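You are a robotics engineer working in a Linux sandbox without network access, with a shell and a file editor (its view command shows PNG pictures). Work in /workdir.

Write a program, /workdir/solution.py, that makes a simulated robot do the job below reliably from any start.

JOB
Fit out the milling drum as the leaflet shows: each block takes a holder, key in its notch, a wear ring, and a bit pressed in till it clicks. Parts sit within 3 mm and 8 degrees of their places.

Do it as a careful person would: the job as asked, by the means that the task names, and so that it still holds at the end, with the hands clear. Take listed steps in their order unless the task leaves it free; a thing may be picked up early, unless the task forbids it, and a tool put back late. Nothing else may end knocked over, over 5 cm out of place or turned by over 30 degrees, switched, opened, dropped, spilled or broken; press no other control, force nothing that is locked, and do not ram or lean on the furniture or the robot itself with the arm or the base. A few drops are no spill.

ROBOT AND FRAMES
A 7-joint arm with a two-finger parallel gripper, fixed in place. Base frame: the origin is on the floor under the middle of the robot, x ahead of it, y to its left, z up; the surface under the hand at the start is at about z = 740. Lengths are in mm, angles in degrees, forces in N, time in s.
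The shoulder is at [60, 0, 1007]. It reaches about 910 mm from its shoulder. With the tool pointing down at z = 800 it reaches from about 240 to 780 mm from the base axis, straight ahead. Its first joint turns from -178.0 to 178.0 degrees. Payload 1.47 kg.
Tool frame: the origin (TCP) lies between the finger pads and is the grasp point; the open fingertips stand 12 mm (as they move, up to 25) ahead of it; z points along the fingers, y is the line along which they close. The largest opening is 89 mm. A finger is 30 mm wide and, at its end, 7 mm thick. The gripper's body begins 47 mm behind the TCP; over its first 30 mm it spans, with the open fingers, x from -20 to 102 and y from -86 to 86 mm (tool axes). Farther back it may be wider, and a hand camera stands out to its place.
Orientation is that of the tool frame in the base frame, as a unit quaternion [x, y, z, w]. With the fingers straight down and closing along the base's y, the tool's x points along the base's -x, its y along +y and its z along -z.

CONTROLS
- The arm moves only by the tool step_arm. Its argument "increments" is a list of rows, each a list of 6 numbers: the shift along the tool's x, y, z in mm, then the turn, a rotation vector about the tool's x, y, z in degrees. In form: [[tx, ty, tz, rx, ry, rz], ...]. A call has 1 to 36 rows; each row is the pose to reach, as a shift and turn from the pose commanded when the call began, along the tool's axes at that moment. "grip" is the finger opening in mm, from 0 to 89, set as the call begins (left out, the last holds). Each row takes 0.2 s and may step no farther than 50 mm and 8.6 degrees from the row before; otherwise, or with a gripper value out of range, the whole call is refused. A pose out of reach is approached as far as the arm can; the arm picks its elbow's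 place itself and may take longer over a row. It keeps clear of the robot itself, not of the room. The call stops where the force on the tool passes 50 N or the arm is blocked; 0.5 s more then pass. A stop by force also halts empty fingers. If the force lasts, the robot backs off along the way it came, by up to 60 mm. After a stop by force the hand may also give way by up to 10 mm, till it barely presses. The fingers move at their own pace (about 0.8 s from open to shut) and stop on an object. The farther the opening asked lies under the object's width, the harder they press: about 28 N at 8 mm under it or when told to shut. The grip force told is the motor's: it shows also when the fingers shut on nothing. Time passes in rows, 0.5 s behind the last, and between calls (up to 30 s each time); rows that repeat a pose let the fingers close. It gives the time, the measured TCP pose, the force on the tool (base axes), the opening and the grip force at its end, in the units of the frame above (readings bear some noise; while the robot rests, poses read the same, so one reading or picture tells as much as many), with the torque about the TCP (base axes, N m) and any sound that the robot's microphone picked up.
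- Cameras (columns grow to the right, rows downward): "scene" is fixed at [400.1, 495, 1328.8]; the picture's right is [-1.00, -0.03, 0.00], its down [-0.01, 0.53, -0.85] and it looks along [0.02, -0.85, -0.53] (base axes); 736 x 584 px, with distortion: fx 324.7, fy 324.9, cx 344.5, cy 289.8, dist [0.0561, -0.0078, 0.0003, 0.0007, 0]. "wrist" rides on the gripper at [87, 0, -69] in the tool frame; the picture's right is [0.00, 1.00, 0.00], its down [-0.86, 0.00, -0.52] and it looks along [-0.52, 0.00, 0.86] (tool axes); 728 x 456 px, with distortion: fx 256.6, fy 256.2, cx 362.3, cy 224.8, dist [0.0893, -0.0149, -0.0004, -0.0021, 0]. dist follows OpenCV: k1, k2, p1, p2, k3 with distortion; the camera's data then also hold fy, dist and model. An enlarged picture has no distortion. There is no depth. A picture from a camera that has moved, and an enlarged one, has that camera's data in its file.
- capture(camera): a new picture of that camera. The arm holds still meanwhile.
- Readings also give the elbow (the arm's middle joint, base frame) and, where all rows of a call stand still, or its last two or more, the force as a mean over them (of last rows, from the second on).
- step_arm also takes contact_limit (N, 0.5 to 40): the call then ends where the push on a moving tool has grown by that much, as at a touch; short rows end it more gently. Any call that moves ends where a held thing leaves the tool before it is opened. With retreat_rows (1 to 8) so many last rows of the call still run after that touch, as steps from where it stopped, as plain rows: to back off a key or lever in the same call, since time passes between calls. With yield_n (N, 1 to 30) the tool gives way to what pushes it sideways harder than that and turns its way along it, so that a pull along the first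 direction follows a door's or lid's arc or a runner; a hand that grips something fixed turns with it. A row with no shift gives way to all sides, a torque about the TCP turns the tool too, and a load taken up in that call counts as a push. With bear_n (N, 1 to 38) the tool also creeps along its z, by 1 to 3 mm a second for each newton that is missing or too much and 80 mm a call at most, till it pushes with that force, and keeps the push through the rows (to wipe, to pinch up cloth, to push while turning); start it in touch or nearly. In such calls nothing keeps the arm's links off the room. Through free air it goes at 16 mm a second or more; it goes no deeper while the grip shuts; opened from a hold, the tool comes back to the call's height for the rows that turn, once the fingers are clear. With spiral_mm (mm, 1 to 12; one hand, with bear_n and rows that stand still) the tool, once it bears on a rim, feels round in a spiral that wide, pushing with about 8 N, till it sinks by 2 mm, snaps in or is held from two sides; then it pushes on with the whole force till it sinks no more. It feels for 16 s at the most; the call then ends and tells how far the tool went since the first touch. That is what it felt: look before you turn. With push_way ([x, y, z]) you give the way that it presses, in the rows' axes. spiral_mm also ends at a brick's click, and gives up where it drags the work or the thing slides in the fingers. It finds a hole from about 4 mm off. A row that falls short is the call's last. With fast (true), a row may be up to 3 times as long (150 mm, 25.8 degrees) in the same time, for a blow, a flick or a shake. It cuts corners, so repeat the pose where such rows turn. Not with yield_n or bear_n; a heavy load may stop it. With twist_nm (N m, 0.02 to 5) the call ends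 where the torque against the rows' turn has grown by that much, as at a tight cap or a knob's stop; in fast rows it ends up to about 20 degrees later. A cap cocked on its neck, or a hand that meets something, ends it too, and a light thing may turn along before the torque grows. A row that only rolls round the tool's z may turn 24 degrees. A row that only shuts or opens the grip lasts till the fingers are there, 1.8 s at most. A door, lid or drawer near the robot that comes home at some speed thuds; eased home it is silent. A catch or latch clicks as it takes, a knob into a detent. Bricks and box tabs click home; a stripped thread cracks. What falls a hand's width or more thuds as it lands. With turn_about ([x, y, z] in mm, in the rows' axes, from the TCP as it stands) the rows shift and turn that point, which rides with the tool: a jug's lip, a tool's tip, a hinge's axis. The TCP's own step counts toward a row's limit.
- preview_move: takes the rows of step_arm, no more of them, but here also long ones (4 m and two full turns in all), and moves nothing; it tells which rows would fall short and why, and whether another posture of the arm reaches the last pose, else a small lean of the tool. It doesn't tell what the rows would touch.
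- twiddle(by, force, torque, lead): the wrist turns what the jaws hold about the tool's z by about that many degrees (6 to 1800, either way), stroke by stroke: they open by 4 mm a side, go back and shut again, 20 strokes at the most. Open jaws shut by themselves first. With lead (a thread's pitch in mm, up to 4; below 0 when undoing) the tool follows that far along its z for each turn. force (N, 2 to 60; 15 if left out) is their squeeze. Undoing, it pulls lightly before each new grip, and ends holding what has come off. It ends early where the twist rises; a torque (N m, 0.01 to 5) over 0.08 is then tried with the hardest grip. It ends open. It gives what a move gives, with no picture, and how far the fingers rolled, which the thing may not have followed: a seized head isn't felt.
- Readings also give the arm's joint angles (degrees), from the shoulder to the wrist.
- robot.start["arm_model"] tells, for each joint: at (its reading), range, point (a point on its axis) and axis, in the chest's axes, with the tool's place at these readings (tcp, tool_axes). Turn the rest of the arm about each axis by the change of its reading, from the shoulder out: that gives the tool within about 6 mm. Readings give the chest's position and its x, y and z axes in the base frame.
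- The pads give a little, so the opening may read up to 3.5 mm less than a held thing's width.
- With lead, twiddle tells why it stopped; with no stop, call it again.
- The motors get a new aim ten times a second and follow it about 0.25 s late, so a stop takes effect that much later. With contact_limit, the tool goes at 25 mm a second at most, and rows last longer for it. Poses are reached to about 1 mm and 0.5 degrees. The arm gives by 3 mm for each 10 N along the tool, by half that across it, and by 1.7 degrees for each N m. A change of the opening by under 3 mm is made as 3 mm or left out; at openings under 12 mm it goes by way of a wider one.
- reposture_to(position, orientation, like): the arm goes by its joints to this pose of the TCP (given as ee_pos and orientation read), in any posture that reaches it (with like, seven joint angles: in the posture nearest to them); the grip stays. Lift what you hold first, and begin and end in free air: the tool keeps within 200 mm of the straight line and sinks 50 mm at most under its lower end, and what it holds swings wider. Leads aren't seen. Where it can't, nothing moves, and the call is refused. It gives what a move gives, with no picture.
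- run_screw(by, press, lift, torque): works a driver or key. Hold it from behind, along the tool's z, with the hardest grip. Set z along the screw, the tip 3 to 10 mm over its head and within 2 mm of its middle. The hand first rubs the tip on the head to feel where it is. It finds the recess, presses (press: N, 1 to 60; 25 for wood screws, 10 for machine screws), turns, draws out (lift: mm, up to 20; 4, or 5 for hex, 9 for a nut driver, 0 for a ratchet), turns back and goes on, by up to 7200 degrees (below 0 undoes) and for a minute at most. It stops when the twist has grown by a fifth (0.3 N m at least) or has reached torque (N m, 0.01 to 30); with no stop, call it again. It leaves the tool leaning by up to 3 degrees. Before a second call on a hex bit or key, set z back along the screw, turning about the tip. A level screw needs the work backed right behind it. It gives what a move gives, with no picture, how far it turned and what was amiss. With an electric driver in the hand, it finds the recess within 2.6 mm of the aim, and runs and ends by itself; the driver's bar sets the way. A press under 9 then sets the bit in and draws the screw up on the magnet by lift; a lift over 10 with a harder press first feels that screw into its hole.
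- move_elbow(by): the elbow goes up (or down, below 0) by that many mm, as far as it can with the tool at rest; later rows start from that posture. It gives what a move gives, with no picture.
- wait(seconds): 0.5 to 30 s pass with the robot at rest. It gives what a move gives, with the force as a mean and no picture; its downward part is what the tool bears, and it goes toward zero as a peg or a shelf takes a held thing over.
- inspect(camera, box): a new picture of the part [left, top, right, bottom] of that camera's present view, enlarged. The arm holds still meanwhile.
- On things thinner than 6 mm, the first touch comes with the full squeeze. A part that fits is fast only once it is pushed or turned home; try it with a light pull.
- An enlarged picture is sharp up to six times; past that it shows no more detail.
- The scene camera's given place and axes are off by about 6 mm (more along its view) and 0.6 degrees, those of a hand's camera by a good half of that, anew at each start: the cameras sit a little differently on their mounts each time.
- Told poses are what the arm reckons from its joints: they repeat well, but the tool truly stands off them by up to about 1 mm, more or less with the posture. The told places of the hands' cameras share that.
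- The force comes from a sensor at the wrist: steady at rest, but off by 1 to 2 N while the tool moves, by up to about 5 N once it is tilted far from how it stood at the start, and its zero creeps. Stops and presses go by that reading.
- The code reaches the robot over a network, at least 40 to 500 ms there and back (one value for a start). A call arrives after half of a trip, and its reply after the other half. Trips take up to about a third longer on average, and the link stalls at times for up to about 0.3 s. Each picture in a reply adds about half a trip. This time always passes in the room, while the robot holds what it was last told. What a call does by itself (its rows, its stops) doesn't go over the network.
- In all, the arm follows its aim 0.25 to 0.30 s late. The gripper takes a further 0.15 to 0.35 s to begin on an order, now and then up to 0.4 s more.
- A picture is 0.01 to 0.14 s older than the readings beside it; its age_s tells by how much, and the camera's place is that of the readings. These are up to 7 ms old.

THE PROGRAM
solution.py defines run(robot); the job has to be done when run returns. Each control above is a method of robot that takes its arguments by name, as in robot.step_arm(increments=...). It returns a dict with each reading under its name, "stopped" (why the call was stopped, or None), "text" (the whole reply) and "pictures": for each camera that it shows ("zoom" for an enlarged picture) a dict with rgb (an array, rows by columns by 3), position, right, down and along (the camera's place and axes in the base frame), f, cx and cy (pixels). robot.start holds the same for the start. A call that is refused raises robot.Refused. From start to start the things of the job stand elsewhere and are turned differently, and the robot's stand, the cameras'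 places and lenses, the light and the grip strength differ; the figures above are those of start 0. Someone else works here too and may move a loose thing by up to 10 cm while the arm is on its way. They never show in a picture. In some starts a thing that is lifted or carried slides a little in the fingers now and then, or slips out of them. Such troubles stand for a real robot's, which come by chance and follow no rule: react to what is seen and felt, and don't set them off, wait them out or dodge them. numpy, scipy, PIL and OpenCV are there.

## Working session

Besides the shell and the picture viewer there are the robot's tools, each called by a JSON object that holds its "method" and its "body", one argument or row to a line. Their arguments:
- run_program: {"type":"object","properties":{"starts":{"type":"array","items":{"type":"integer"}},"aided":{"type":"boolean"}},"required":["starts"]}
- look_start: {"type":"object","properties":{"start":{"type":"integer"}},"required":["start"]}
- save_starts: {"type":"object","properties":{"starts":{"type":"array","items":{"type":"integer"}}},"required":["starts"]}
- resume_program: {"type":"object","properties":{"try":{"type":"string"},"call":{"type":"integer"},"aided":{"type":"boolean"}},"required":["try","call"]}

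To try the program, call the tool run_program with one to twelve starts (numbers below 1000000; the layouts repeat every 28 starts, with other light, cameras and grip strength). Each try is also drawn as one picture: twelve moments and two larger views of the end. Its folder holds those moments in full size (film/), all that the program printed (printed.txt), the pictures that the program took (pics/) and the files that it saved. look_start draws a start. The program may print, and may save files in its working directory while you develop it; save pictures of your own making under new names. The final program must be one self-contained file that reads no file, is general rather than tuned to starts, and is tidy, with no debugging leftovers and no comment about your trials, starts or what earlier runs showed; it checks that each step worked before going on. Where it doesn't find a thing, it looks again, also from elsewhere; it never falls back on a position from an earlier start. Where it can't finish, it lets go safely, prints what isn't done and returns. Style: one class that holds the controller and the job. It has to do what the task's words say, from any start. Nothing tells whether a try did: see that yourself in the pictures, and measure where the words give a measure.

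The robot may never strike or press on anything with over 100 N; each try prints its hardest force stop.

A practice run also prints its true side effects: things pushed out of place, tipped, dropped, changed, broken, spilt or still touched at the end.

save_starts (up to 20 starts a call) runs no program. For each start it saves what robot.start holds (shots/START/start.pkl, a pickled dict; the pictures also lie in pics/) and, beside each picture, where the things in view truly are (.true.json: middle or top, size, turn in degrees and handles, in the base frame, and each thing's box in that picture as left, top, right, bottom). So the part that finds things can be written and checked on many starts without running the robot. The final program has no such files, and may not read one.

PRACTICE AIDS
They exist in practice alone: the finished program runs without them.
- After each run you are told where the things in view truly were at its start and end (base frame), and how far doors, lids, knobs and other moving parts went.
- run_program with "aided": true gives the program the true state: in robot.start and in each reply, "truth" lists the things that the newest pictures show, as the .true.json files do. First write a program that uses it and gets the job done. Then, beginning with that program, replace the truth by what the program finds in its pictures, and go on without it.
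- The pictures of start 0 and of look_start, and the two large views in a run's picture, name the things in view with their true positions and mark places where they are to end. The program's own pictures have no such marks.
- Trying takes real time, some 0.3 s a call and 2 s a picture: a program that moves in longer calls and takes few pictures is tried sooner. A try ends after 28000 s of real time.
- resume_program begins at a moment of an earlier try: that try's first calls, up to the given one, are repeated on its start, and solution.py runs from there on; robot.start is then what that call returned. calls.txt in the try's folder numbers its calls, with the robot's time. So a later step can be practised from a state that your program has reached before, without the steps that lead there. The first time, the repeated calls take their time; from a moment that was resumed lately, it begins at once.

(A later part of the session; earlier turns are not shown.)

View /workdir/view/a.png

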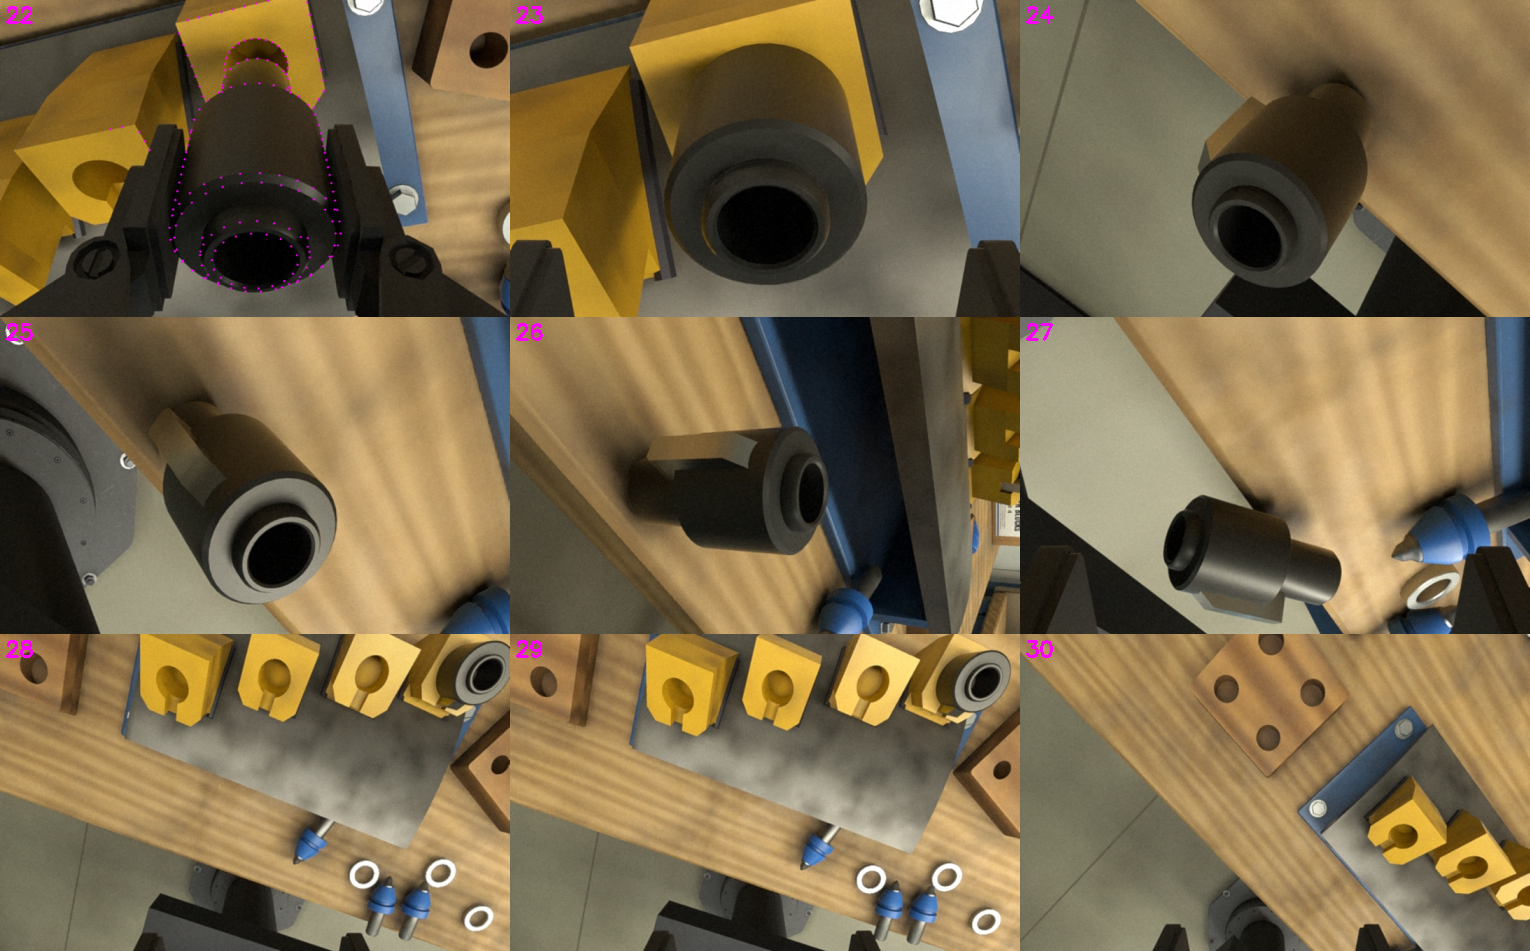

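```bash
cd /workdir; cat dev/p4_move.py
```

```text
    # ------------------------------------------------------------ getting about

    def obstacles(self, *ignored):
        """All that the hand has to keep clear of, but for the bench and the ignored things."""
        solids = [] if self.drum is None else placed(self.drum, DRUM + STORES)
        for thing in self.things:
            if thing is not self.held and not any(thing is other for other in ignored):
                solids += placed(thing.pose, SHAPES[thing.kind] + SHAPES['key'] * thing.keyed)
        return solids

    def hand_points(self, opening, coarse=1.0):
        return np.vstack([skin(c, pitch * coarse) for c, pitch in hand_pieces(opening)])

    def moving_points(self):
        """Points on the hand and on what it holds, in the tool frame."""
        held = [] if self.held is None else [apply(self.held.in_hand, SURFACE[self.held.kind])]
        return np.vstack([self.hand_points(self.opening, 2)] + held)

    def room(self, poses, points, solids, most=30.0):
        """For each tool pose, how far these points of the tool stay from solids and bench."""
        world = apply(poses, points)
        return np.minimum(gap(world, solids, most), world[..., 2] - self.bench).min(-1)

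    def inland(self, points):
        """How far these points lie behind the bench's front edge."""
        return apply(inverse(self.drum), points)[..., 0] - BENCH_X[0]

    def raised(self, T, height, like):
        """A clear way up from a pose to this height: the poses at its bend and at its top, and the
        joints there. It is as upright as can be, but keeps a held part well over the bench."""
        out = unit((T[:3, 3] - self.shoulder) * (1, 1, 0))
        away, left, upright = box((0, -30, -60, -100, -150, 40, 80, 130),
                                  (0, -25, 25, -60, 60, -110, 110), (0, 0.55)).T
        rise = max(0, height - T[2, 3])
        tops = np.outer(away, out) + np.outer(left, np.cross(Z, out)) + Z * rise
        bends = np.where(upright[:, None] > 0, np.outer(upright * rise, Z), tops / 2)
        joints, strain = self.postures(pose(np.vstack([tops, bends])) @ T, like)
        costs = strain.reshape(2, -1).max(0) + np.hypot(away, left) / 100 + upright
        if self.held is not None:
            costs += np.maximum(0, 170 - self.inland(T[:3, 3] + tops)) / 40
        points, solids = self.moving_points(), self.obstacles()
        for k in np.argsort(costs):
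            if np.isfinite(costs[k]) and costs[k] == costs.min():
                count = int(np.linalg.norm(tops[k]) / 25) + 3
                shifts = np.linspace([0 * Z, bends[k]], [bends[k], tops[k]], count, axis=1)
                room = self.room(pose(shifts.reshape(-1, 3)) @ T, points, solids, 10)
                costs[k] += (room[0] - room.min()) / 2 if room.min() > min(room[0], 4) - 2 else np.inf
        best = costs.argmin()
        if np.isfinite(costs[best]):
            return pose([bends[best], tops[best]]) @ T, joints[best]
        return None

    def route(self, goal, like, floor):
        """The lowest clear way to the goal: the way up, the joints to cross over to, the way down."""
        points, solids = self.moving_points(), self.obstacles()
        ends = self.room(np.array([self.tool, goal]), points, solids)
        lowest = max(floor, min(self.tool[2, 3], goal[2, 3]))
        if self.held is None and self.offset(goal) > 120:
            lowest = max(lowest, self.bench + 140)
        best = -np.inf, None
        for height in np.arange(lowest, max(lowest, self.bench + 420) + 1, 30):
            up, down = self.raised(self.tool, height, self.joints), self.raised(goal, height, like)
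            if up is None or down is None:
                continue
            count = int(np.abs(down[1] - up[1]).max() / 3) + 2
            path = self.forward(np.linspace(up[1], down[1], count))[0]
            near = np.linalg.norm(path[:, None, :3, 3] - [self.tool[:3, 3], goal[:3, 3]], axis=2)
            wanted = np.minimum(25, (np.minimum(ends, 25) - 3 + 0.12 * near).min(1))
            spare = (self.room(path, points, solids) - wanted).min()
            if spare > best[0]:
                best = spare, (up[0], down[1], [down[0][0], goal])
            if spare >= 0:
                break
        return best[1] if best[0] > -8 else None

    def swing(self, joints):
        """Turns the joints evenly to these angles, in hops so short that each goes straight."""
        count = int((np.abs(joints - self.joints) / [50, 35, 50, 50, 70, 60, 120]).max()) + 1
        hops = np.linspace(self.joints, joints, count + 1)[1:]
        for hop, T in zip(hops, self.forward(hops)[0]):
            try:
                stopped = self.read(self.robot.reposture_to(
                    position=T[:3, 3].tolist(), like=hop.tolist(),
                    orientation=Rotation.from_matrix(T[:3, :3]).as_quat().tolist()))['stopped']
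            except self.robot.Refused:
                stopped = self.follow(self.forward(np.linspace(self.joints, hop, 8)[1:])[0])
                stopped = stopped or (self.offset(T) > 10 and 'the arm is in its own way')
            if stopped:
                return stopped
        return None

    def travel(self, goal, floor=0.0, then=None):
        """Takes the hand to a pose in free air, in the posture that suits the pose after it."""
        then = goal if then is None else then
        way = self.route(goal, self.postures(then[None])[0][0], floor)
        stopped = 'no clear way'
        if way is not None:
            up, joints, down = way
            stopped = self.offset(up[-1]) > 3 and self.follow(up)
            stopped = stopped or self.swing(joints)
            for path in (down, [goal]):
                if not stopped and self.offset(goal) > 3:
                    stopped = self.follow(path)
        if self.offset(goal) > 5:
            self.mishaps.append(then)
            self.note('short', inverse(goal) @ self.tool, self.joints.round())
            raise Trouble(f"the arm didn't get where it was sent ({stopped or 'out of reach'})")

    # ------------------------------------------------------------ the first look round

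    def aimed(self, target, distance, way, side):
        """The tool pose from which the wrist camera looks straight at the target."""
        T = frame((0, 0, 0), way, side)
        return pose(target - apply(T @ WRIST_CAMERA, Z * distance)) @ T

    def overhead(self, spot, half=250.0, height=490.0):
        """A picture of this patch of the bench from above it, or as near to that as the arm gets."""
        out = (spot - self.shoulder) * (1, 1, 0)
        distance, out = np.linalg.norm(out), unit(out)
        reach = np.clip(distance, 370, 700)
        eye = self.shoulder * (1, 1, 0) + out * reach + Z * (self.bench + height)
        lean = np.degrees(np.arctan2(distance - reach, height)) + 16
        self.travel(self.aimed(eye, 0, np.tan(np.radians(lean)) * out - Z, out),
                    eye[2] - 160)
        left = np.cross(Z, out)
        return self.photograph(spot * (1, 1, 0) + Z * self.bench
                               + half * np.array([out, -out, left, -left]))

    def unfold(self):
        """Brings the elbow up and forward, from where the arm is free to go anywhere."""
        out = unit((self.tool[:3, 3] - self.shoulder) * (1, 1, 0))
        height = self.bench + 380
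        with suppress(Trouble):
            self.travel(frame(self.shoulder * (1, 1, 0) + 460 * out + Z * height, -Z, out), height)

    def place_drum(self, spot):
        """Fits the drum's pose in a picture of this spot; returns that picture if it shows there."""
        view = self.overhead(spot)
        match, guess = self.spot_drum([view])
        if match > 0.2:
            starts = [guess @ pose((x, y, 0), Z * yaw)
                      for x, y, yaw in product((-10, 0, 10), (-10, 0, 10), (-4, 0, 4))]
            T, mark = self.best_fit(starts, self.drum_edges, [view], (10, 7, 5, 4, 3),
                                    [0, 0, 0.05, 1e4, 1e4, 0])
            if mark > 0.55:
                self.drum = T
                return view
        raise Trouble("the drum isn't there")

    def find_drum(self):
        """Finds the drum and calibrates the wrist camera on it; returns the pictures taken."""
        match, guess = self.spot_drum([self.view(self.robot.start['pictures']['scene'], False)])
        spots = [guess[:3, 3]] if match > 0.05 else []
        spots += [self.shoulder + 520 * level(heading(self.tool[:3, 3] - self.shoulder) + a)
                  for a in (0, -40, 40, -80, 80)]
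        for spot in spots:
            self.unfold()
            with suppress(Trouble):
                views = [self.place_drum(spot)]
                views += self.views_of_blocks()
                self.calibrate(views)
                return views[1:]
        raise Trouble("didn't find the drum")

    def views_of_blocks(self):
        """Pictures of the blocks' faces, with the hand turned another way for each."""
        faces = apply(self.drum, FACES[:, :3])
        middle, axes, views = faces.mean(0), self.drum[:3, :3], []
        for way, side in (((0.6, 0, -1), X), ((0.2, 0.15, -1), Y), ((0, 0, -1), X),
                          ((0.2, -0.15, -1), -Y)):
            poses = np.array([self.aimed(middle, distance, axes @ way, axes @ side)
                              for distance in range(300, 460, 20)])
            usable = np.isfinite(self.postures(poses)[1]) & (poses[:, 2, 3] > self.bench + 315)
            if usable.any():
                with suppress(Trouble):
                    self.travel(poses[usable.argmax()], self.bench + 315)
                    views.append(self.photograph(middle + 1.1 * (faces - middle)))
        return views

    def calibrate(self, views):
        """Solves for the camera's mount and the drum's pose from several pictures of it."""
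        local, seen = FACES[::10, :3], []
        for view in views:
            starts = [pose(view.camera[:3, :2] @ shift) @ self.drum
                      for shift in product((-12, -6, 0, 6, 12), repeat=2)]
            T, mark = self.best_fit(starts, self.drum_edges, [view], (6, 4, 3, 2, 1.5),
                                    [0, 0, 0.05, 300, 300, 30])
            if mark > 0.55:
                seen.append((view, apply(inverse(view.camera) @ T, local)))
        if len(seen) < 3:
            raise Trouble("couldn't make out the drum's blocks")

        def unpack(x):
            return pose(x[:3], x[3:6]), self.drum @ pose(x[6:9], Z * x[9])

        def misses(x):
            mount, drum = unpack(x)
            return np.concatenate([x[:6] * [0.2, 0.2, 0.2, 2, 2, 2]] + [
                (apply(view.told @ mount, points) - apply(drum, local)).ravel()
                for view, points in seen])

        self.mount, self.drum = unpack(least_squares(misses, np.zeros(10)).x)
        self.adjust([view for view, _ in seen], (3, 2, 1.5, 1, 1))

    def adjust(self, views, reaches):
        """Refines the camera's mount and the drum's pose in those pictures that show the blocks."""
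        for view in views:
            view.camera = view.told @ self.mount
        showing = [view for view in views if len(self.drum_edges(self.drum, view)) > 60]
        self.drum = self.fit(self.drum, self.drum_edges, showing, reaches,
                             [0, 0, 0, 1e4, 1e4, 0], calibrate=True)
        self.bench = self.drum[2, 3]
        for view in views:
            view.camera = view.told @ self.mount

    def survey(self, near=None):
        """Pictures of the bench or a patch of it, so close that each spot shows in several."""
        if near is None:
            spots = [(x, way * y, 0) for x, way in ((-70, 1), (170, -1)) for y in range(-460, 461, 230)]
            half, height = 250, 490
        else:
            x, y, _ = apply(inverse(self.drum), near)
            spots = [(np.clip(x + a, -130, 260), y + b, 0)
                     for a, b in ((-90, -110), (90, -110), (90, 110), (-90, 110))]
            half, height = 230, 440
        views = []
        for spot in apply(self.drum, spots):
            with suppress(Trouble):
                views.append(self.overhead(spot, half, height))
        if not views:
            raise Trouble("couldn't get a look at the bench")
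        return views

    def close_look(self, spot, count=3, half=65.0, facing=None):
        """Pictures of what lies about this spot, from near by and from different sides, or from
        the side that a given direction faces."""
        out = unit((spot - self.shoulder) * (1, 1, 0))
        solids = self.obstacles()
        poses, costs = [], []
        for tilt, bearing, distance, dip in product((15, 35, 55), range(0, 360, 45),
                                                    (200, 270, 350), (0, 22)):
            way = level(heading(out) + bearing) * np.tan(np.radians(tilt)) - Z
            camera = frame(spot - distance * unit(way), way, np.cross(out, Z)) @ spin(X, -dip)
            poses.append(camera @ inverse(WRIST_CAMERA))
            costs.append(distance / 100 + abs(tilt - 30) / 30)
        poses = np.array(poses)
        ways = apply(poses, WRIST_CAMERA[:3, 3:].T)[:, 0] - spot
        costs = np.array(costs) + self.postures(poses)[1] + np.maximum(0, poses[:, 2, 2] + 0.6) * 5
        costs[self.room(poses, self.hand_points(self.opening, 2), solids) < 22] = np.inf
        beyond = [s for s in solids if gap(spot[None], [s])[0] > 12]
        costs[first_hit(spot, unit(ways), beyond) < np.linalg.norm(ways, axis=1)] += 3
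        if facing is not None:
            costs += angle(ways, facing) / 12
        views, misses = [], 0
        while len(views) < count and np.isfinite(costs.min()):
            best = costs.argmin()
            costs += 5 * np.maximum(0, 1 - angle(ways, ways[best]) / 55)
            costs[best] = np.inf
            try:
                self.travel(poses[best])
            except Trouble:
                misses += 1
                if misses > 2:
                    raise
                continue
            views.append(self.photograph(spot + half * np.vstack([np.eye(3), -np.eye(3)])))
        return views
```

```bash
cd /workdir; cat dev/p7_hand.py
```

```text
    # ------------------------------------------------------------ looking at one part

    @staticmethod
    def middle(thing):
        return apply(thing.pose, Z * MIDDLE[thing.kind])

    def refit(self, thing, views, reaches=(4, 3, 2, 1.5, 1), stiffness=0.0):
        """Refines a part's pose in these pictures; returns how well they bear it out."""
        model = self.model(thing.kind, self.middle(thing), thing, keyed=thing.keyed)
        T = self.fit(thing.pose, model, views, reaches, stiffness + np.r_[np.zeros(5), not thing.keyed])
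        mark = self.agreement(T, model, views)
        self.note('refit', thing.kind, mark, inverse(thing.pose) @ T)
        if mark > SURE:
            thing.pose = self.settled(thing.kind, T)
        return mark

    def examine(self, thing):
        """Looks closely at a loose part for its exact pose, and for a holder's key."""
        kind, spot = thing.kind, self.middle(thing)
        on_rim = kind == 'ring' and thing.pose[2, 2] < 0.8
        views = self.close_look(spot, 3 if kind == 'holder' else 2,
                                facing=thing.pose[:3, 2] if on_rim else None)
        thing.keyed = False
        if self.refit(thing, views) < GOOD:
            model = self.model(kind, spot, thing)
            T, mark = (self.any_ring(spot, model, views) if kind == 'ring'
                       else self.second_thoughts(kind, thing.pose, model, views))
            self.note('second thoughts', mark, inverse(thing.pose) @ T)
            showing = sum(self.agreement(T, model, [view]) > FAINT for view in views)
            if mark < SURE or showing < 2 or self.clashes(kind, T, thing):
                self.refuted[kind].append(spot)
                raise Lost(f"the {kind} isn't where it was", thing)
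            thing.pose = self.settled(kind, T)
        thing.examined, thing.mark = True, 1.0
        if kind == 'holder':
            self.examine_key(thing, views)

    def examine_key(self, thing, views):
        """Looks at a holder from the side where its key seems to be, till that is beyond doubt."""
        for _ in range(3):
            self.find_key(thing, views)
            guess = thing.pose[:3, 0]
            views += self.close_look(self.middle(thing), 1, facing=guess + 0.5 * Z)
            if self.refit(thing, views[-1:], (1,), 1e3) < FAINT:
                raise Lost("the holder isn't where it was", thing)
            lead = self.find_key(thing, views)
            self.note('key', lead, angle(guess, thing.pose[:3, 0]))
            if lead > 5 and angle(guess, thing.pose[:3, 0]) < 45:
                thing.keyed = True
                self.refit(thing, views, (2, 1.5, 1, 1))
                return
        raise Trouble("the holder's key doesn't show")

    def look_in_hand(self, view):
        """Measures how the part sits in the fingers; returns how far it has slid or turned."""
        thing = self.held
        T = self.tool @ thing.in_hand
        closing = self.tool[:3, :3] @ (0.01, 1, 0)
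        start = frame(apply(T, Z * MIDDLE[thing.kind]), T[:3, 2], np.cross(closing, T[:3, 2]))
        inner = inverse(start) @ T
        whole = self.model(thing.kind, start[:3, 3], thing, keyed=thing.keyed)

        def model(F, view):
            return whole(F @ inner, view)

        reaches, stiffness = (3, 2, 1.5, 1, 0.7, 0.7), [0.1, 0.3, 0.1, 3, 0.05, 0.3]
        F, mark = self.best_fit(start @ pose(np.outer((0, -5, 5), Z)), model, [view], reaches, stiffness)
        for pitches in (np.arange(-30, 31, 10), np.outer(np.arange(40, 131, 10), (1, -1)).ravel()):
            if mark < GOOD + 0.05:
                starts = [pose(self.tool[:3, :3] @ (x, 0, z)) @ start @ spin(Y, pitch)
                          for x, z, pitch in product((-12, -6, 0, 6, 12), (-6, 0, 6, 12, 18), pitches)]
                F, mark = max((F, mark), self.best_fit(starts, model, [view], (4,) + reaches, stiffness),
                              key=lambda found: found[1])
        slide = inverse(start) @ F
        self.note('in hand', mark, slide)
        self.show(view, model(F, view))
        if mark < SURE + 0.08:
            raise Trouble(f"couldn't make out the {thing.kind} in the fingers")
        thing.in_hand = inverse(self.tool) @ F @ inner
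        return max(np.linalg.norm(slide[:3, 3]), np.linalg.norm(turn_of(slide)))

    def locate_block(self, block, views, parts=()):
        """The shift by which a block shows off its reckoned place, going by these parts on it or
        else by its face; how well the pictures bear that out; and by how many edges."""
        face = self.drum @ BLOCKS[block]
        marks = [(self.model(t.kind, face[:3, 3], t), inverse(face) @ t.pose) for t in parts]
        hiding = [s for t in self.things if t is self.held or t.block is not None and not parts
                  for s in placed(self.tool @ t.in_hand if t is self.held else t.pose,
                                  SHAPES[t.kind] + SHAPES['key'] * t.keyed)]

        def model(F, view):
            edges = np.vstack([whole(F @ inner, view) for whole, inner in marks]
                              or [self.drum_edges(F @ inverse(BLOCKS[block]), view)])
            edges = edges[np.linalg.norm(edges[:, :3] - F[:3, 3], axis=1) < 70]
            return edges[self.in_sight(view, edges[:, :3], hiding, -0.5)]

        stiffness = [0.5, 0.5, 3 if len(views) == 1 else 0.5, 300, 300, 300]
        F = self.fit(face, model, views, (3, 2, 1.5, 1, 0.7), stiffness)
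        mark, count = self.agreement(F, model, views), sum(len(model(F, view)) for view in views)
        self.note('seat', mark, inverse(face) @ F, count)
        self.show(views[0], model(F, views[0]))
        return F @ inverse(face) if mark > SURE else np.eye(4), mark, count

    def look_at_seat(self, view, block):
        """The shift by which the place for the held part lies off its reckoned place."""
        below = [t for t in self.things if t.block == block]
        shift, mark, count = self.locate_block(block, [view], below)
        if below and mark < SURE + 0.03 and count > 35 and not self.setbacks[self.held.kind][block]:
            self.sound_up_to = None
            raise Trouble("the block doesn't look as it should")
        return shift

    def show(self, *a):
        pass

    # ------------------------------------------------------------ taking and putting down

    def spare_opening(self, tool, way, width, solids):
        """The widest opening round a part of this width that the things beside it allow."""
        path = pose(np.outer([0, 12, 30], way)) @ tool
        for opening in (width + 24, width + 18, width + 13):
            points = self.hand_points(opening)
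            if min(gap(apply(path, points), solids).min() - 3,
                   apply(tool, points)[:, 2].min() - self.bench - 1) > 0:
                return opening
        return width + 8

    def approach(self, plan, way):
        """Takes the hand to 55 mm short of the plan's grip, and returns that grip's present pose."""
        thing = plan.thing
        goal = thing.pose @ plan.grip
        self.travel(pose(55 * way) @ goal, then=goal)
        view = self.photograph(apply(thing.pose, SURFACE[thing.kind] * (1.6, 1.6, 1)))
        in_view = len(self.model(thing.kind, self.middle(thing), thing)(thing.pose, view)) > 25
        if in_view and self.refit(thing, [view], (3, 2, 1.5, 1), np.r_[2, 2, 2, 3, 3, 3]) < FAINT:
            self.mishaps.append(goal)
            raise Lost(f"the {thing.kind} isn't where it was", thing)
        return thing.pose @ plan.grip

    def take(self, plan):
        """Grips a part and lifts it a little."""
        thing = plan.thing
        goal = thing.pose @ plan.grip
        way = self.way_out(goal, plan.width, self.obstacles(thing))
        opening = self.spare_opening(goal, way, plan.width, self.obstacles(thing))
        self.set_grip(opening)
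        goal = self.approach(plan, way)
        self.follow([pose(40 * way) @ goal, goal], 5, contact_limit=4)
        self.note('down', inverse(goal) @ self.tool, self.reply['stopped'])
        arrived, thing.examined = self.offset(goal) < 2.5, False
        if arrived:
            self.set_grip(0)
            self.note('grip', self.opening, plan.width, self.reply['force'])
        if not arrived or not (-1.6 if thing.keyed else -4) < self.opening - plan.width < 1.5:
            self.mishaps.append(goal)
            self.set_grip(opening)
            self.follow([pose(55 * way) @ goal], 8)
            raise Trouble(f"the fingers didn't get a true hold of the {thing.kind}")
        thing.in_hand = inverse(self.tool) @ thing.pose
        thing.in_hand[1, 3] += (inverse(plan.grip) - thing.in_hand)[1] @ (0, 0, MIDDLE[thing.kind], 1)
        thing.width, self.held = self.opening, thing
        lift = self.lift()
        self.follow([pose(lift) @ self.tool], np.linalg.norm(lift) / 5.5)
        self.note('lift', self.opening, self.reply['force'], self.reply['stopped'], lift.round())

    def lift(self):
        """The shift that frees the held part: along a bore, straight up, or aslant from under a
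        ledge and away from the bench's edge."""
        T, solids = self.tool @ self.held.in_hand, self.obstacles()
        if T[2, 2] > 0.7 and gap(T[None, :3, 3], solids)[0] < -3:
            return 50 * T[:3, 2]
        ways = level(heading(self.drum[:3, 0]) + np.arange(0, 360, 45))
        shifts = np.vstack([30 * Z] + [ways * aside + Z * up for aside, up in (
            (12, 30), (30, 75), (60, 75), (95, 75), (30, 30), (55, 30), (90, 30))])
        path = pose(np.multiply.outer(np.linspace(0.2, 1, 5), shifts)) @ self.tool
        onward = pose(np.outer((20, 45), Z))[:, None] @ path[-1]
        room = self.room(np.concatenate([path, onward]), self.moving_points(), solids, 8)
        costs = (np.minimum(self.postures(path[-1], self.joints)[1], 6) + np.linalg.norm(shifts, axis=1) / 60
                 + 2 * np.maximum(0, 2 - room[:5].min(0)) + np.maximum(0, 1 - room[5:].min(0)) / 2
                 + np.maximum(0, 140 - self.inland(self.middle(self.held) + shifts)) / 25)
        return shifts[costs.argmin()]

    def carry_low(self, goal):
        """Carries the held part low over the bench to an open place near the goal, so that it
        needn't go far at a height from which it would bounce off the bench."""
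        points, solids = self.moving_points(), self.obstacles()
        rise = max(0, self.bench + CARRY_HEIGHT - apply(self.tool, points)[:, 2].min())
        start = pose(Z * rise) @ self.tool
        shifts = np.vstack([0 * Z, *(level(np.arange(0, 360, 15)) * length
                                     for length in range(40, 321, 40))])
        spots = (start[:3, 3] + shifts) * (1, 1, 0) + Z * (self.bench + 20)
        tall = self.obstacles(*self.loose(*PARTS, *STANDS))
        costs = (np.linalg.norm((spots - goal[:3, 3])[:, :2], axis=1) / 50
                 + np.linalg.norm(shifts, axis=1) / 150 + (80 - gap(spots, tall, 80)) / 20
                 + np.maximum(0, np.abs(self.inland(spots) - 240) - 40) / 30)
        near = np.flatnonzero((costs < costs[0] - 0.5) & (self.inland(spots) > 140))
        if len(near):
            costs[near] += self.rate(pose(shifts[near]) @ start, self.opening, Z, solids, 120) / 2
        for k in near[np.argsort(costs[near])]:
            end = pose(shifts[k]) @ start
            path = pose(np.vstack([np.outer(np.linspace(-rise, 0, 3), Z),
                                   np.outer(np.linspace(0, 1, 16), shifts[k]),
                                   shifts[k] + np.outer((40, 80, 120), Z)])) @ start
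            room = self.room(path, points, solids)
            if (costs[k] < np.inf and room[:3].min() > min(room[0], 10) - 2 and room[3:].min() > 10
                    and self.postures(path, self.joints)[1].max() < np.inf):
                self.note('carry', apply(inverse(self.drum), np.array([start, end])[:, :3, 3]).round().tolist())
                self.follow([start, end], 25)
                return

    def let_go(self, way):
        """Opens the fingers and draws the hand back."""
        thing, self.held = self.held, None
        thing.pose = self.tool @ thing.in_hand
        self.set_grip(self.spare_opening(self.tool, way, self.opening + 2, self.obstacles(thing)))
        self.follow([pose(way * 55) @ self.tool], 10)

    def view_of_held(self, *more):
        thing = self.held
        return self.photograph(np.vstack([apply(self.tool @ thing.in_hand, (
            SURFACE[thing.kind] * (1.3, 1.3, 1.15) - 8 * Z)), *more]))

    def lower(self, goal):
        """Lowers the held part till it rests on something, and leaves it there."""
        self.follow([goal], 2, contact_limit=3)
        self.note('lowered', inverse(goal) @ self.tool, self.reply['stopped'])
        self.let_go(self.way_out(self.tool, self.opening, self.obstacles()))

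    def put_down(self, plan):
        """Puts the held part down on the bench."""
        thing = self.held
        for _ in range(3):
            self.travel(pose(Z * 30) @ plan.goal @ inverse(thing.in_hand), then=plan.goal @ plan.grip)
            if self.look_in_hand(self.view_of_held()) < 10:
                goal = plan.goal @ inverse(thing.in_hand)
                self.follow([pose(Z * 12) @ goal], 10)
                return self.lower(pose(Z * -4) @ goal)
            self.follow([pose(Z * 40) @ self.tool], 10)
            plan = self.put_down_plan()
            if plan.cost == np.inf:
                break
        raise Trouble(f'the {thing.kind} turned in the fingers')

    def shove(self, plan):
        """Pushes or rolls a part over the bench with the shut fingers."""
        thing = plan.thing
        self.set_grip(0)
        goal = self.approach(plan, Z)
        self.follow([pose(Z * 35) @ goal, goal], 4, contact_limit=3)
        self.note('down', inverse(goal) @ self.tool, self.reply['stopped'])
        arrived, stroke = self.offset(goal) < 2.5, pose(plan.way * plan.stroke)
        if arrived and plan.act == 'roll':
            bearing = dict(bear_n=4, push_way=(-self.tool[2, :3]).tolist())
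            self.follow([self.tool] * 4, **bearing)
            self.note('bears', (self.tool - goal)[:3, 3], self.reply['force'])
            self.follow([stroke @ self.tool], 1.5, **bearing)
        elif arrived:
            # A bit rolls on at the speed it was pushed with.
            self.follow([stroke @ goal], 1.2 if thing.kind == 'bit' else 3, contact_limit=7)
        self.note('shoved', (self.tool - goal)[:3, 3].round(), self.reply['force'], self.reply['stopped'])
        share = np.clip((self.tool - goal)[:3, 3] @ plan.way / plan.stroke, 0, 1)
        if share * plan.stroke < 15:
            self.mishaps.append(goal)
        thing.pose, thing.examined = pose(plan.way * plan.length * share) @ thing.pose, False
        back = pose(plan.way * -2.5 * (arrived and plan.act == 'shove')) @ self.tool
        self.follow([back, pose(Z * 55) @ back], 8)

    # ------------------------------------------------------------ fitting

    def held_at(self, seat, height, roll=0.0):
        """The tool pose that has the held part this far out of its seat."""
        return seat @ pose(Z * height, Z * roll) @ inverse(self.held.in_hand)

    def short_of(self, seat):
        """How far the held part still stands out of its seat."""
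        return (inverse(seat) @ self.tool @ self.held.in_hand)[2, 3]

    def line_up(self, seat, block):
        """Brings the held part just before its seat; returns the seat as measured there."""
        thing, hover = self.held, TRAVEL[self.held.kind] + 16
        for _ in range(3):
            self.travel(self.held_at(seat, hover),
                        then=self.held_at(seat, overhang(thing.kind, inverse(thing.in_hand))))
            view = self.view_of_held(apply(seat, barrel((32, TRAVEL[thing.kind]))))
            slid = self.look_in_hand(view)
            if thing.keyed and abs(self.opening - thing.width) > 1.5:
                raise Trouble('the holder rolled in the fingers')
            if slid < 4.5:
                return self.look_at_seat(view, block) @ seat
            seats, costs = self.fittings(thing, block, inverse(thing.in_hand)[None],
                                         np.array([self.opening]))
            if costs[0] == np.inf:
                break
            seat = seats[0]
        raise Trouble(f'the {thing.kind} slid too far in the fingers')

    def slide_in(self, seat):
        """Slides the held part into its seat by feel; returns whether it is safe to let go of."""
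        kind = self.held.kind
        entry, end = TRAVEL[kind], overhang(kind, inverse(self.held.in_hand)) - 3
        self.follow([self.held_at(seat, entry + 7)], 5)
        met = self.follow([self.held_at(seat, end)], 1.5, contact_limit=7)
        self.note('in', inverse(seat) @ self.tool @ self.held.in_hand, self.reply['force'])
        if met and self.short_of(seat) > entry - 3.5:
            way = -seat[:3, 2] @ self.tool[:3, :3]
            self.read(self.robot.step_arm(increments=[[0.0] * 6], bear_n=8, spiral_mm=5,
                                          push_way=way.tolist()))
            self.note('spiral', inverse(seat) @ self.tool @ self.held.in_hand, self.reply['stopped'])
            seat = seat @ pose((inverse(seat) @ self.tool @ self.held.in_hand)[:3, 3] * (1, 1, 0))
            if self.short_of(seat) > entry - 3.5:
                return False
        if kind == 'bit':
            met = self.follow([self.held_at(seat, end - 4)], 1.2, contact_limit=26, yield_n=2) or met
            self.note('push', inverse(seat) @ self.tool @ self.held.in_hand, end + 3, self.reply['force'], self.clicked())
            return bool(met or self.clicked()) and self.short_of(seat) < RETAINED + 2
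        if self.short_of(seat) > 1.5:
            self.follow([self.held_at(seat, end)], 1.5, contact_limit=12, yield_n=2)
            self.note('on', inverse(seat) @ self.tool @ self.held.in_hand, self.reply['force'])
        rest = self.short_of(seat)
        if kind == 'holder' and 5 < rest < 16:
            # The key rests on the block's face: feel to both sides for the notch.
            for roll in np.outer(np.arange(3, 25, 3), (1, -1)).ravel():
                self.follow([self.held_at(seat, rest + 3, roll)], 2)
                self.follow([self.held_at(seat, end, roll)], 1.5, contact_limit=6)
                self.note('notch', roll, self.short_of(seat))
                if self.short_of(seat) < rest - 3:
                    self.follow([self.held_at(seat, end, roll)], 1.5, contact_limit=10, yield_n=2)
                    break
        return self.short_of(seat) < min(5, entry / 2)

    def clicked(self):
        return any(word in ' '.join(self.sounds) for word in ('snap', 'click'))

    def fit_held(self, plan, block):
        """Puts the held part into its seat and lets go of it."""
        thing, axis = self.held, plan.goal[:3, 2]
        self.carry_low(plan.goal)
        try:
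            for _ in range(3):
                seat = self.line_up(plan.goal, block)
                self.sounds.clear()
                if self.slide_in(seat):
                    break
                self.follow([pose(axis * (TRAVEL[thing.kind] + 16 - self.short_of(seat))) @ self.tool], 5)
            else:
                raise Trouble(f"the {thing.kind} wouldn't go into its seat")
        except Lost:
            if np.linalg.norm((thing.pose - plan.goal)[:3, 3]) > 110:
                raise
            self.set_grip(50)
            self.follow([pose(axis * 55) @ self.tool], 10)
            thing.block, thing.home, self.sound_up_to = block, False, None
            return self.check_fitted([thing])
        self.let_go(axis)
        thing.block, thing.clicked = block, self.clicked()
        thing.home = thing.kind != 'bit'
        view = self.photograph(apply(thing.pose, SURFACE[thing.kind] * (1.5, 1.5, 1)))
        if self.refit(thing, [view], (3, 2, 1.5, 1), np.r_[1, 1, 2, 1, 1, 1]) < SURE:
            self.check_fitted([thing])
        elif thing.home:
            thing.pose = plan.goal

    def bear_down(self, start, goal, axis, clicked):
        """Presses along an axis till the click. A side load would jam a bit, and the arm gives way
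        aslant, so each short step also steers: till the click by the load, then over the goal."""
        self.follow([pose(3 * axis) @ start], 4)
        unloaded, aim, relief = np.array(self.reply['force']), self.tool[:3, 3], 0
        for _ in range(30):
            load, clicked = self.reply['force'] - unloaded, clicked or self.clicked()
            push, short = load @ axis, (self.tool - goal)[:3, 3] @ axis
            relief = 0 if clicked else relief + (load - push * axis) / 8
            miss = ((goal if push > 4 else start) - self.tool)[:3, 3] + relief
            aside = miss - (miss @ axis) * axis
            seated = clicked and push > 10
            self.note('bear', push, short, aside @ self.drum[:3, :3], (load - push * axis) @ self.drum[:3, :3], self.sounds[-1])
            if (seated and np.linalg.norm(aside) < 1) or push > 43 or short < -5:
                break
            step = aside / max(1, np.linalg.norm(aside) / 2)
            step -= 0 if seated else axis * min(2.5, (47 - push) / 6)
            aim = aim + step
            if self.read(self.robot.step_arm(increments=[[*step @ self.tool[:3, :3], 0, 0, 0]]))['stopped']:
                return
        uphill = unit(Z - axis * axis[2])
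        self.follow([pose(self.tool[:3, 3] - aim + 1.5 * uphill) @ self.tool], 2)

    def press(self, thing):
        """Pushes a bit home with the shut fingertips till it clicks, and sets its stack upright."""
        seat = self.seat('bit', thing.block)
        axis, tip = seat[:3, 2], apply(thing.pose, Z * 97)
        # The stack sags towards the notch: the tip is led a little past upright, and the fingertips'
        # long side runs that way.
        homeward = apply(seat, (-1, 0, 97)) - tip
        rolls, leans = np.arange(0, 360, 30), np.array([0, -12, 12, -24, 24])[:, None]
        tools = (frame(tip, axis, seat[:3, 0]) @ spin(Z, rolls) @ spin(Y, 180 + leans)
                 @ pose(-Z * fingertip(0)))
        costs = (self.rate(pose(homeward) @ tools, 0, axis, self.obstacles(thing), 25 - homeward @ axis)
                 + np.abs(leans) / 8 + 2 * np.abs(level(rolls)[:, 1]))
        start = tools.reshape(-1, 4, 4)[costs.argmin()]
        goal = pose(homeward) @ start
        self.travel(pose(25 * axis) @ start, then=goal)
        self.set_grip(0)
        self.sounds.clear()
        self.bear_down(start, goal, axis, thing.clicked)
        self.note('press', angle(start[:3, 2], -axis), self.sounds, self.reply['force'], inverse(goal) @ self.tool, homeward @ seat[:3, :3])
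        thing.clicked = thing.clicked or self.clicked()
        self.follow([pose(30 * axis) @ self.tool], 8)
        if thing.clicked:
            thing.pose, thing.home = seat, True
        else:
            self.mishaps.append(goal)
            self.check_fitted([thing])
```

```bash
cd /workdir; cat dev/dbg.py; cat dev/t23.py; cat dev/p2_arm.py
```

```text
import sys, pickle, time, os, copy
sys.path.insert(0,'/workdir/dev')
from core import *
np.set_printoptions(suppress=True,precision=2,linewidth=170)
class Count:
    def __init__(s,r,n=0): s.r=r; s.start=r.start; s.Refused=r.Refused; s.n=n
    def __getattr__(s,k):
        f=getattr(s.r,k)
        def g(**a):
            s.n+=1; return f(**a)
        return g
def fmt(x):
    if isinstance(x,np.ndarray) and x.shape==(4,4): return f'{x[:3,3].round(1)}{turn_of(x).round(1)}'
    if isinstance(x,(float,np.floating)): return f'{x:.2f}'
    if isinstance(x,SimpleNamespace):
        d=-x.grip[2,:3]; t=x.thing
        return f"{x.act} {t.kind} at {t.pose[:3,3].round()} tilt {angle(t.pose[:3,2],Z):.0f} cost {x.cost:.1f} pitch {np.degrees(np.arctan2(d[0],d[2])):.0f} "+(f"w{x.width:.0f} goal {x.goal[:3,3].round()} {x.goal[2,2]:.1f}" if x.act not in('shove','roll') else f"{(x.way*x.length).round()}")
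    return str(x)[:60]
class Rec(DrumFitter):
    nview=0; quiet=('try',)
    def __init__(s,robot,state=None):
        if state is None: super().__init__(Count(robot))
        else:
            s.__dict__.update(pickle.load(open(state,'rb'))); s.robot=Count(robot,s.calls); s.read(robot.start)
    def checkpoint(s,tag=''):
        s.calls=s.robot.n; d={k:v for k,v in s.__dict__.items() if k not in('robot','reply')}
        s.log(f'== state {s.calls} {tag} t={s.reply["t"]:.0f}')
    def note(s,*a):
        s.log(f'[{s.robot.n} v{s.nview}]',*map(fmt,a))
    def log(s,*a):
        with open('log.txt','a') as f: print(*a,file=f)
    def recover(s,t):
        s.log(f'[{s.robot.n} v{s.nview}] !!!',t,apply(inverse(s.drum),s.tool[:3,3]).round()); super().recover(t)
    def read(s,r):
        if r.get('heard') and hasattr(s,'drum'): s.log(f'[{s.robot.n}] heard',r['heard'])
        if r.get('stopped') and 'as much as was asked' not in r['stopped']: s.log(f'[{s.robot.n}] STOP',r['stopped'][:110])
        return super().read(r)
    def show(s,v,P):
        im=getattr(v,'drawn',None)
        if im is None: im=v.drawn=v.rgb.copy()
        for u in s.pixels(v.camera,v.lens,P[:,:3]):
            if abs(u).max()<2000: cv2.circle(im,(int(u[0]*16),int(u[1]*16)),16,(255,0,255),-1,cv2.LINE_AA,4)
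        cv2.imwrite(f'show{v.n:03d}.png',im[...,::-1])
    def view(s,picture,on_hand=True):
        v=super().view(picture,on_hand)
        s.nview+=1; v.n=s.nview
        ok,buf=cv2.imencode('.png',picture['rgb'])
        pickle.dump(dict(pic={k:x for k,x in picture.items() if k!='rgb'},png=buf,tool=s.tool,opening=s.opening,mount=s.mount,drum=s.drum,on_hand=on_hand,
            things=[SimpleNamespace(**{k:x for k,x in vars(t).items() if k!='views'}) for t in s.things],held=[t is s.held for t in s.things]),open(f'v{s.nview:03d}.pkl','wb'))
        return v
    def take_stock(s):
        if s.drum is None: super().take_stock()
    def route(s,goal,like,floor):
        way=super().route(goal,like,floor)
        if way is None: pickle.dump((goal,like,floor,{k:v for k,v in s.__dict__.items() if k not in('robot','reply')}),open(f'noway{s.robot.n:03d}.pkl','wb'))
        return way
def resumed(robot,run,k):
    d=pickle.load(open(f'/workdir/runs/{run}/v{k:03d}.pkl','rb')); n=int(run.split('start')[1])
    first=pickle.load(open(f'/workdir/shots/{n if os.path.exists(f"/workdir/shots/{n}") else n%28}/start.pkl','rb'))
    now=robot.start
    class R:
        start=dict(first,**{a:b for a,b in now.items() if a!='pictures'}); Refused=robot.Refused
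        def __getattr__(s,k): return getattr(robot,k)
    J=Rec(R()); J.mount=d['mount']; J.drum=d['drum']; J.bench=J.drum[2,3]; J.things=d['things']
    J.held=next((t for t,h in zip(J.things,d['held']) if h),None)
    return J
class Drop(Rec):
    """recovery test: opens the fingers part of the way through some carries"""
    armed=False; left=5
    def take(s,plan):
        if not hasattr(s,'rng'): s.rng=np.random.default_rng(int(abs(s.drum[:3,3].sum())*1000))
        super().take(plan); s.armed=s.left>0 and s.rng.random()<0.33
    def swing(s,joints):
        if s.held is None or not s.armed: return super().swing(joints)
        s.armed=False; s.left-=1
        path=s.forward(np.linspace(s.joints,joints,13)[1:])[0]; k=s.rng.integers(0,7)
        if k: s.follow(path[:k])
        thing,s.held=s.held,None
        s.follow(path[k:k+4],grip=float(min(89,s.opening+8)))
        thing.pose=s.tool@thing.in_hand
        raise Lost(f'the {thing.kind} slipped out (test)',thing)
from off import *
import dbg
def load(run,ks):
    n=int(run.split('start')[1]); J=DrumFitter(Fake(n)); f=lambda k:f'/workdir/runs/{run}/v{k:03d}.pkl'
    d=pickle.load(open(f(ks[-1]),'rb')); J.mount=d['mount']; J.drum=d['drum']; J.bench=J.drum[2,3]; J.things=d['things']; upgrade(J)
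    J.note=lambda *a: print('  ',*map(dbg.fmt,a))
    return J,[loadview(J,f(k)) for k in ks]
def show(J):
    for t in J.things: print(t.kind,t.block,J.middle(t).round() if t.kind in PARTS else t.pose[:3,3].round(),round(angle(t.pose[:3,2],Z)))
if __name__=='__main__':
    J,vs=load('024_start6',range(278,288))
    J.forget(*J.loose(*SHAPES)); J.forget(J.fitted('ring',0),J.fitted('ring',3))
    old=J.try_part
    def tp(kind,starts,views):
        print(kind,apply(starts[0],Z*MIDDLE[kind]).round(),len(J.nearest_views(views,apply(starts[0],Z*MIDDLE[kind]))),end=''); return old(kind,starts,views)
    J.try_part=tp
    t=time.time(); J.find_things(vs); print(time.time()-t); show(J)


class Trouble(Exception):
    """A step didn't work out."""


class Lost(Trouble):
    """A step didn't work out, and a part has to be looked for again."""

    def __init__(self, why, thing):
        super().__init__(why)
        self.thing = thing


class DrumFitter:
    """The controller and the job."""

    def __init__(self, robot):
        self.robot = robot
        self.held = None                # the part in the fingers
        self.sounds = []
        self.read(robot.start)
        self.chest = pose(robot.start['chest position'])
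        self.chest[:3, :3] = np.transpose(robot.start['chest axes'])
        self.arm = {key: np.array(value, float) for key, value in robot.start['arm_model'].items()}
        self.shoulder = apply(self.chest, self.arm['point'][1])
        self.lens = robot.start['pictures']['wrist']
        self.mount = np.eye(4)          # the wrist camera's true pose in its told pose
        self.wood = None                # the bench's colour in the wrist camera
        self.bench = BENCH_HEIGHT
        self.drum = None
        self.things = []
        self.mishaps = []               # tool poses at which something went wrong
        self.refuted = {kind: [] for kind in PARTS}     # spots where a close look found no part
        self.setbacks = {kind: np.zeros(len(BLOCKS)) for kind in PARTS}
        self.sound_up_to = None         # the last stage after which the drum was looked over

    # ------------------------------------------------------------ the arm

    def read(self, reply):
        self.reply = reply
        self.tool = pose(reply['ee_pos'],
                         Rotation.from_quat(reply['orientation']).as_rotvec(degrees=True))
        self.joints = np.array(reply['joint angles'], float)
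        self.opening = reply['gripper_width']
        self.sounds.append(str(reply.get('heard', '')))
        if self.held is not None and (self.opening < 6 or 'left the' in str(reply.get('stopped'))):
            self.feel_for_part()
        return reply

    def feel_for_part(self):
        """After a slip, finds out whether the part is gone or still hangs in the fingers."""
        thing, self.held = self.held, None
        thing.pose = self.tool @ thing.in_hand
        if self.opening >= 6:
            self.set_grip(0)
        if self.opening < 6:
            raise Lost(f'the {thing.kind} slipped out of the fingers', thing)
        thing.in_hand, self.held = pose(20 * Z) @ thing.in_hand, thing
        raise Trouble(f'the {thing.kind} slipped to the fingertips')

    def forward(self, joints):
        """For a stack of joint angles: the tool's poses, and the joints' points and axes."""
        arm = self.arm
        T = np.tile(self.chest, (len(joints), 1, 1))
        points, axes = [], []
        for point, axis, turned in zip(arm['point'], unit(arm['axis']), (joints - arm['at']).T):
            points.append(T[:, :3, :3] @ point + T[:, :3, 3])
            axes.append(T[:, :3, :3] @ axis)
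            step = spin(axis, turned)
            step[:, :3, 3] = point - step[:, :3, :3] @ point
            T = T @ step
        tool = frame(arm['tcp'], arm['tool_axes'][2], arm['tool_axes'][0])
        return T @ tool, np.stack(points, 1), np.stack(axes, 1)

    def solve(self, poses, q, swivel):
        """Joint angles near q for a stack of poses, with the elbow swung so many mm to the left,
        and the strain of each: 0 if easy, more near the arm's limits, infinite if out of reach."""
        left = unit(np.cross(Z, poses[:, :3, 3] - 247 * poses[:, :3, 2] - self.shoulder))
        for _ in range(20):
            T, points, axes = self.forward(q)
            aside = swivel - ((points[:, 3] - self.shoulder) * left).sum(1)
            miss = np.c_[poses[:, :3, 3] - T[:, :3, 3], 4 * turn_of(poses @ inverse(T)), 0.1 * aside]
            swing = np.radians(np.cross(axes, points[:, 3:4] - points)) @ left[..., None]
            swing[:, 3:] = 0
            J = np.concatenate([np.radians(np.cross(axes, T[:, None, :3, 3] - points)), 4 * axes,
                                0.1 * swing], 2)
            step = (J @ np.linalg.solve(J.transpose(0, 2, 1) @ J + 0.03 * np.eye(7),
                                        miss[..., None]))[..., 0]
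            q = q + step * np.minimum(1, 25 / (np.abs(step).max(1, keepdims=True) + 1e-9))
            q[:, 3] = np.clip(q[:, 3], 26, 179)
        q = wrap(q)
        strain = (np.maximum(0, 55 - q[:, 3]) / 25 + np.maximum(0, q[:, 3] - 145) / 20
                  + np.maximum(0, 25 - q[:, 5]) / 25 + np.maximum(0, q[:, 5] - 130) / 30
                  + np.maximum(0, np.abs(q[:, 4]) - 90) / 50
                  + np.maximum(0, np.abs(q[:, 6]) - 120) / 60 + np.abs(swivel) / 90
                  + np.maximum(0, np.abs(q[:, 1]) - 15) * (q[:, 3] > 140) / 20)
        low, high = self.arm['range'].T
        fine = ((np.linalg.norm(miss[:, :6], axis=1) < 1)
                & (q > low + 6).all(1) & (q < high - 6).all(1))
        return q, np.where(fine, strain, np.inf)

    def postures(self, poses, like=None):
        """The easiest joint angles for a stack of poses (or those near `like`), and their strain."""
        if like is not None:
            q = np.broadcast_to(like, (len(poses), 7))
            T, points, _ = self.forward(q)
            left = unit(np.cross(Z, T[:, :3, 3] - 247 * T[:, :3, 2] - self.shoulder))
            return self.solve(poses, q, ((points[:, 3] - self.shoulder) * left).sum(1))
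        wrist = poses[:, :3, 3] - 247 * poses[:, :3, 2] - self.shoulder
        joints, strain = np.zeros((len(poses), 7)), np.full(len(poses), np.inf)
        todo = np.arange(len(poses))
        for swivel, seed in POSTURES:
            q = np.tile(np.array(seed, float), (len(todo), 1))
            q[:, 0] += heading(wrist[todo])
            twist = inverse(self.forward(q)[0]) @ poses[todo]
            q[:, 6] = np.degrees(np.arctan2(twist[:, 1, 0] - twist[:, 0, 1],
                                            twist[:, 0, 0] + twist[:, 1, 1]))
            q, cost = self.solve(poses[todo], q, swivel)
            better = (cost < strain[todo]) | (swivel == 0)
            joints[todo[better]], strain[todo[better]] = q[better], cost[better]
            todo = np.flatnonzero((strain > 1.2) & (np.linalg.norm(wrist, axis=1) < 380))
            if not len(todo):
                break
        return joints, strain

    def follow(self, poses, pace=45.0, **options):
        """Moves the tool through these poses; returns why it was stopped, or None."""
        path, last = [], self.tool
        for T in poses:
            shift, turn = T[:3, 3] - last[:3, 3], turn_of(inverse(last) @ T)
            count = int(max(np.linalg.norm(shift) / pace, np.linalg.norm(turn) / 7.5)) + 1
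            path += [pose(shift * t) @ last @ pose(turn=turn * t)
                     for t in np.arange(1, count + 1) / count]
            last = T
        start = self.tool
        for k in range(0, len(path), 36):
            steps = inverse(start) @ np.array(path[k:k + 36])
            rows = np.hstack([steps[:, :3, 3], turn_of(steps)])
            if self.read(self.robot.step_arm(increments=rows.tolist(), **options))['stopped']:
                return self.reply['stopped']
            start = path[k:k + 36][-1]
        return None

    def offset(self, T):
        """How far the tool is from this pose, with a degree counted as 2 mm."""
        miss = inverse(self.tool) @ T
        return max(np.linalg.norm(miss[:3, 3]), 2 * np.linalg.norm(turn_of(miss)))

        self.read(self.robot.step_arm(increments=[[0.0] * 6], grip=float(np.clip(opening, 0, 89))))
```

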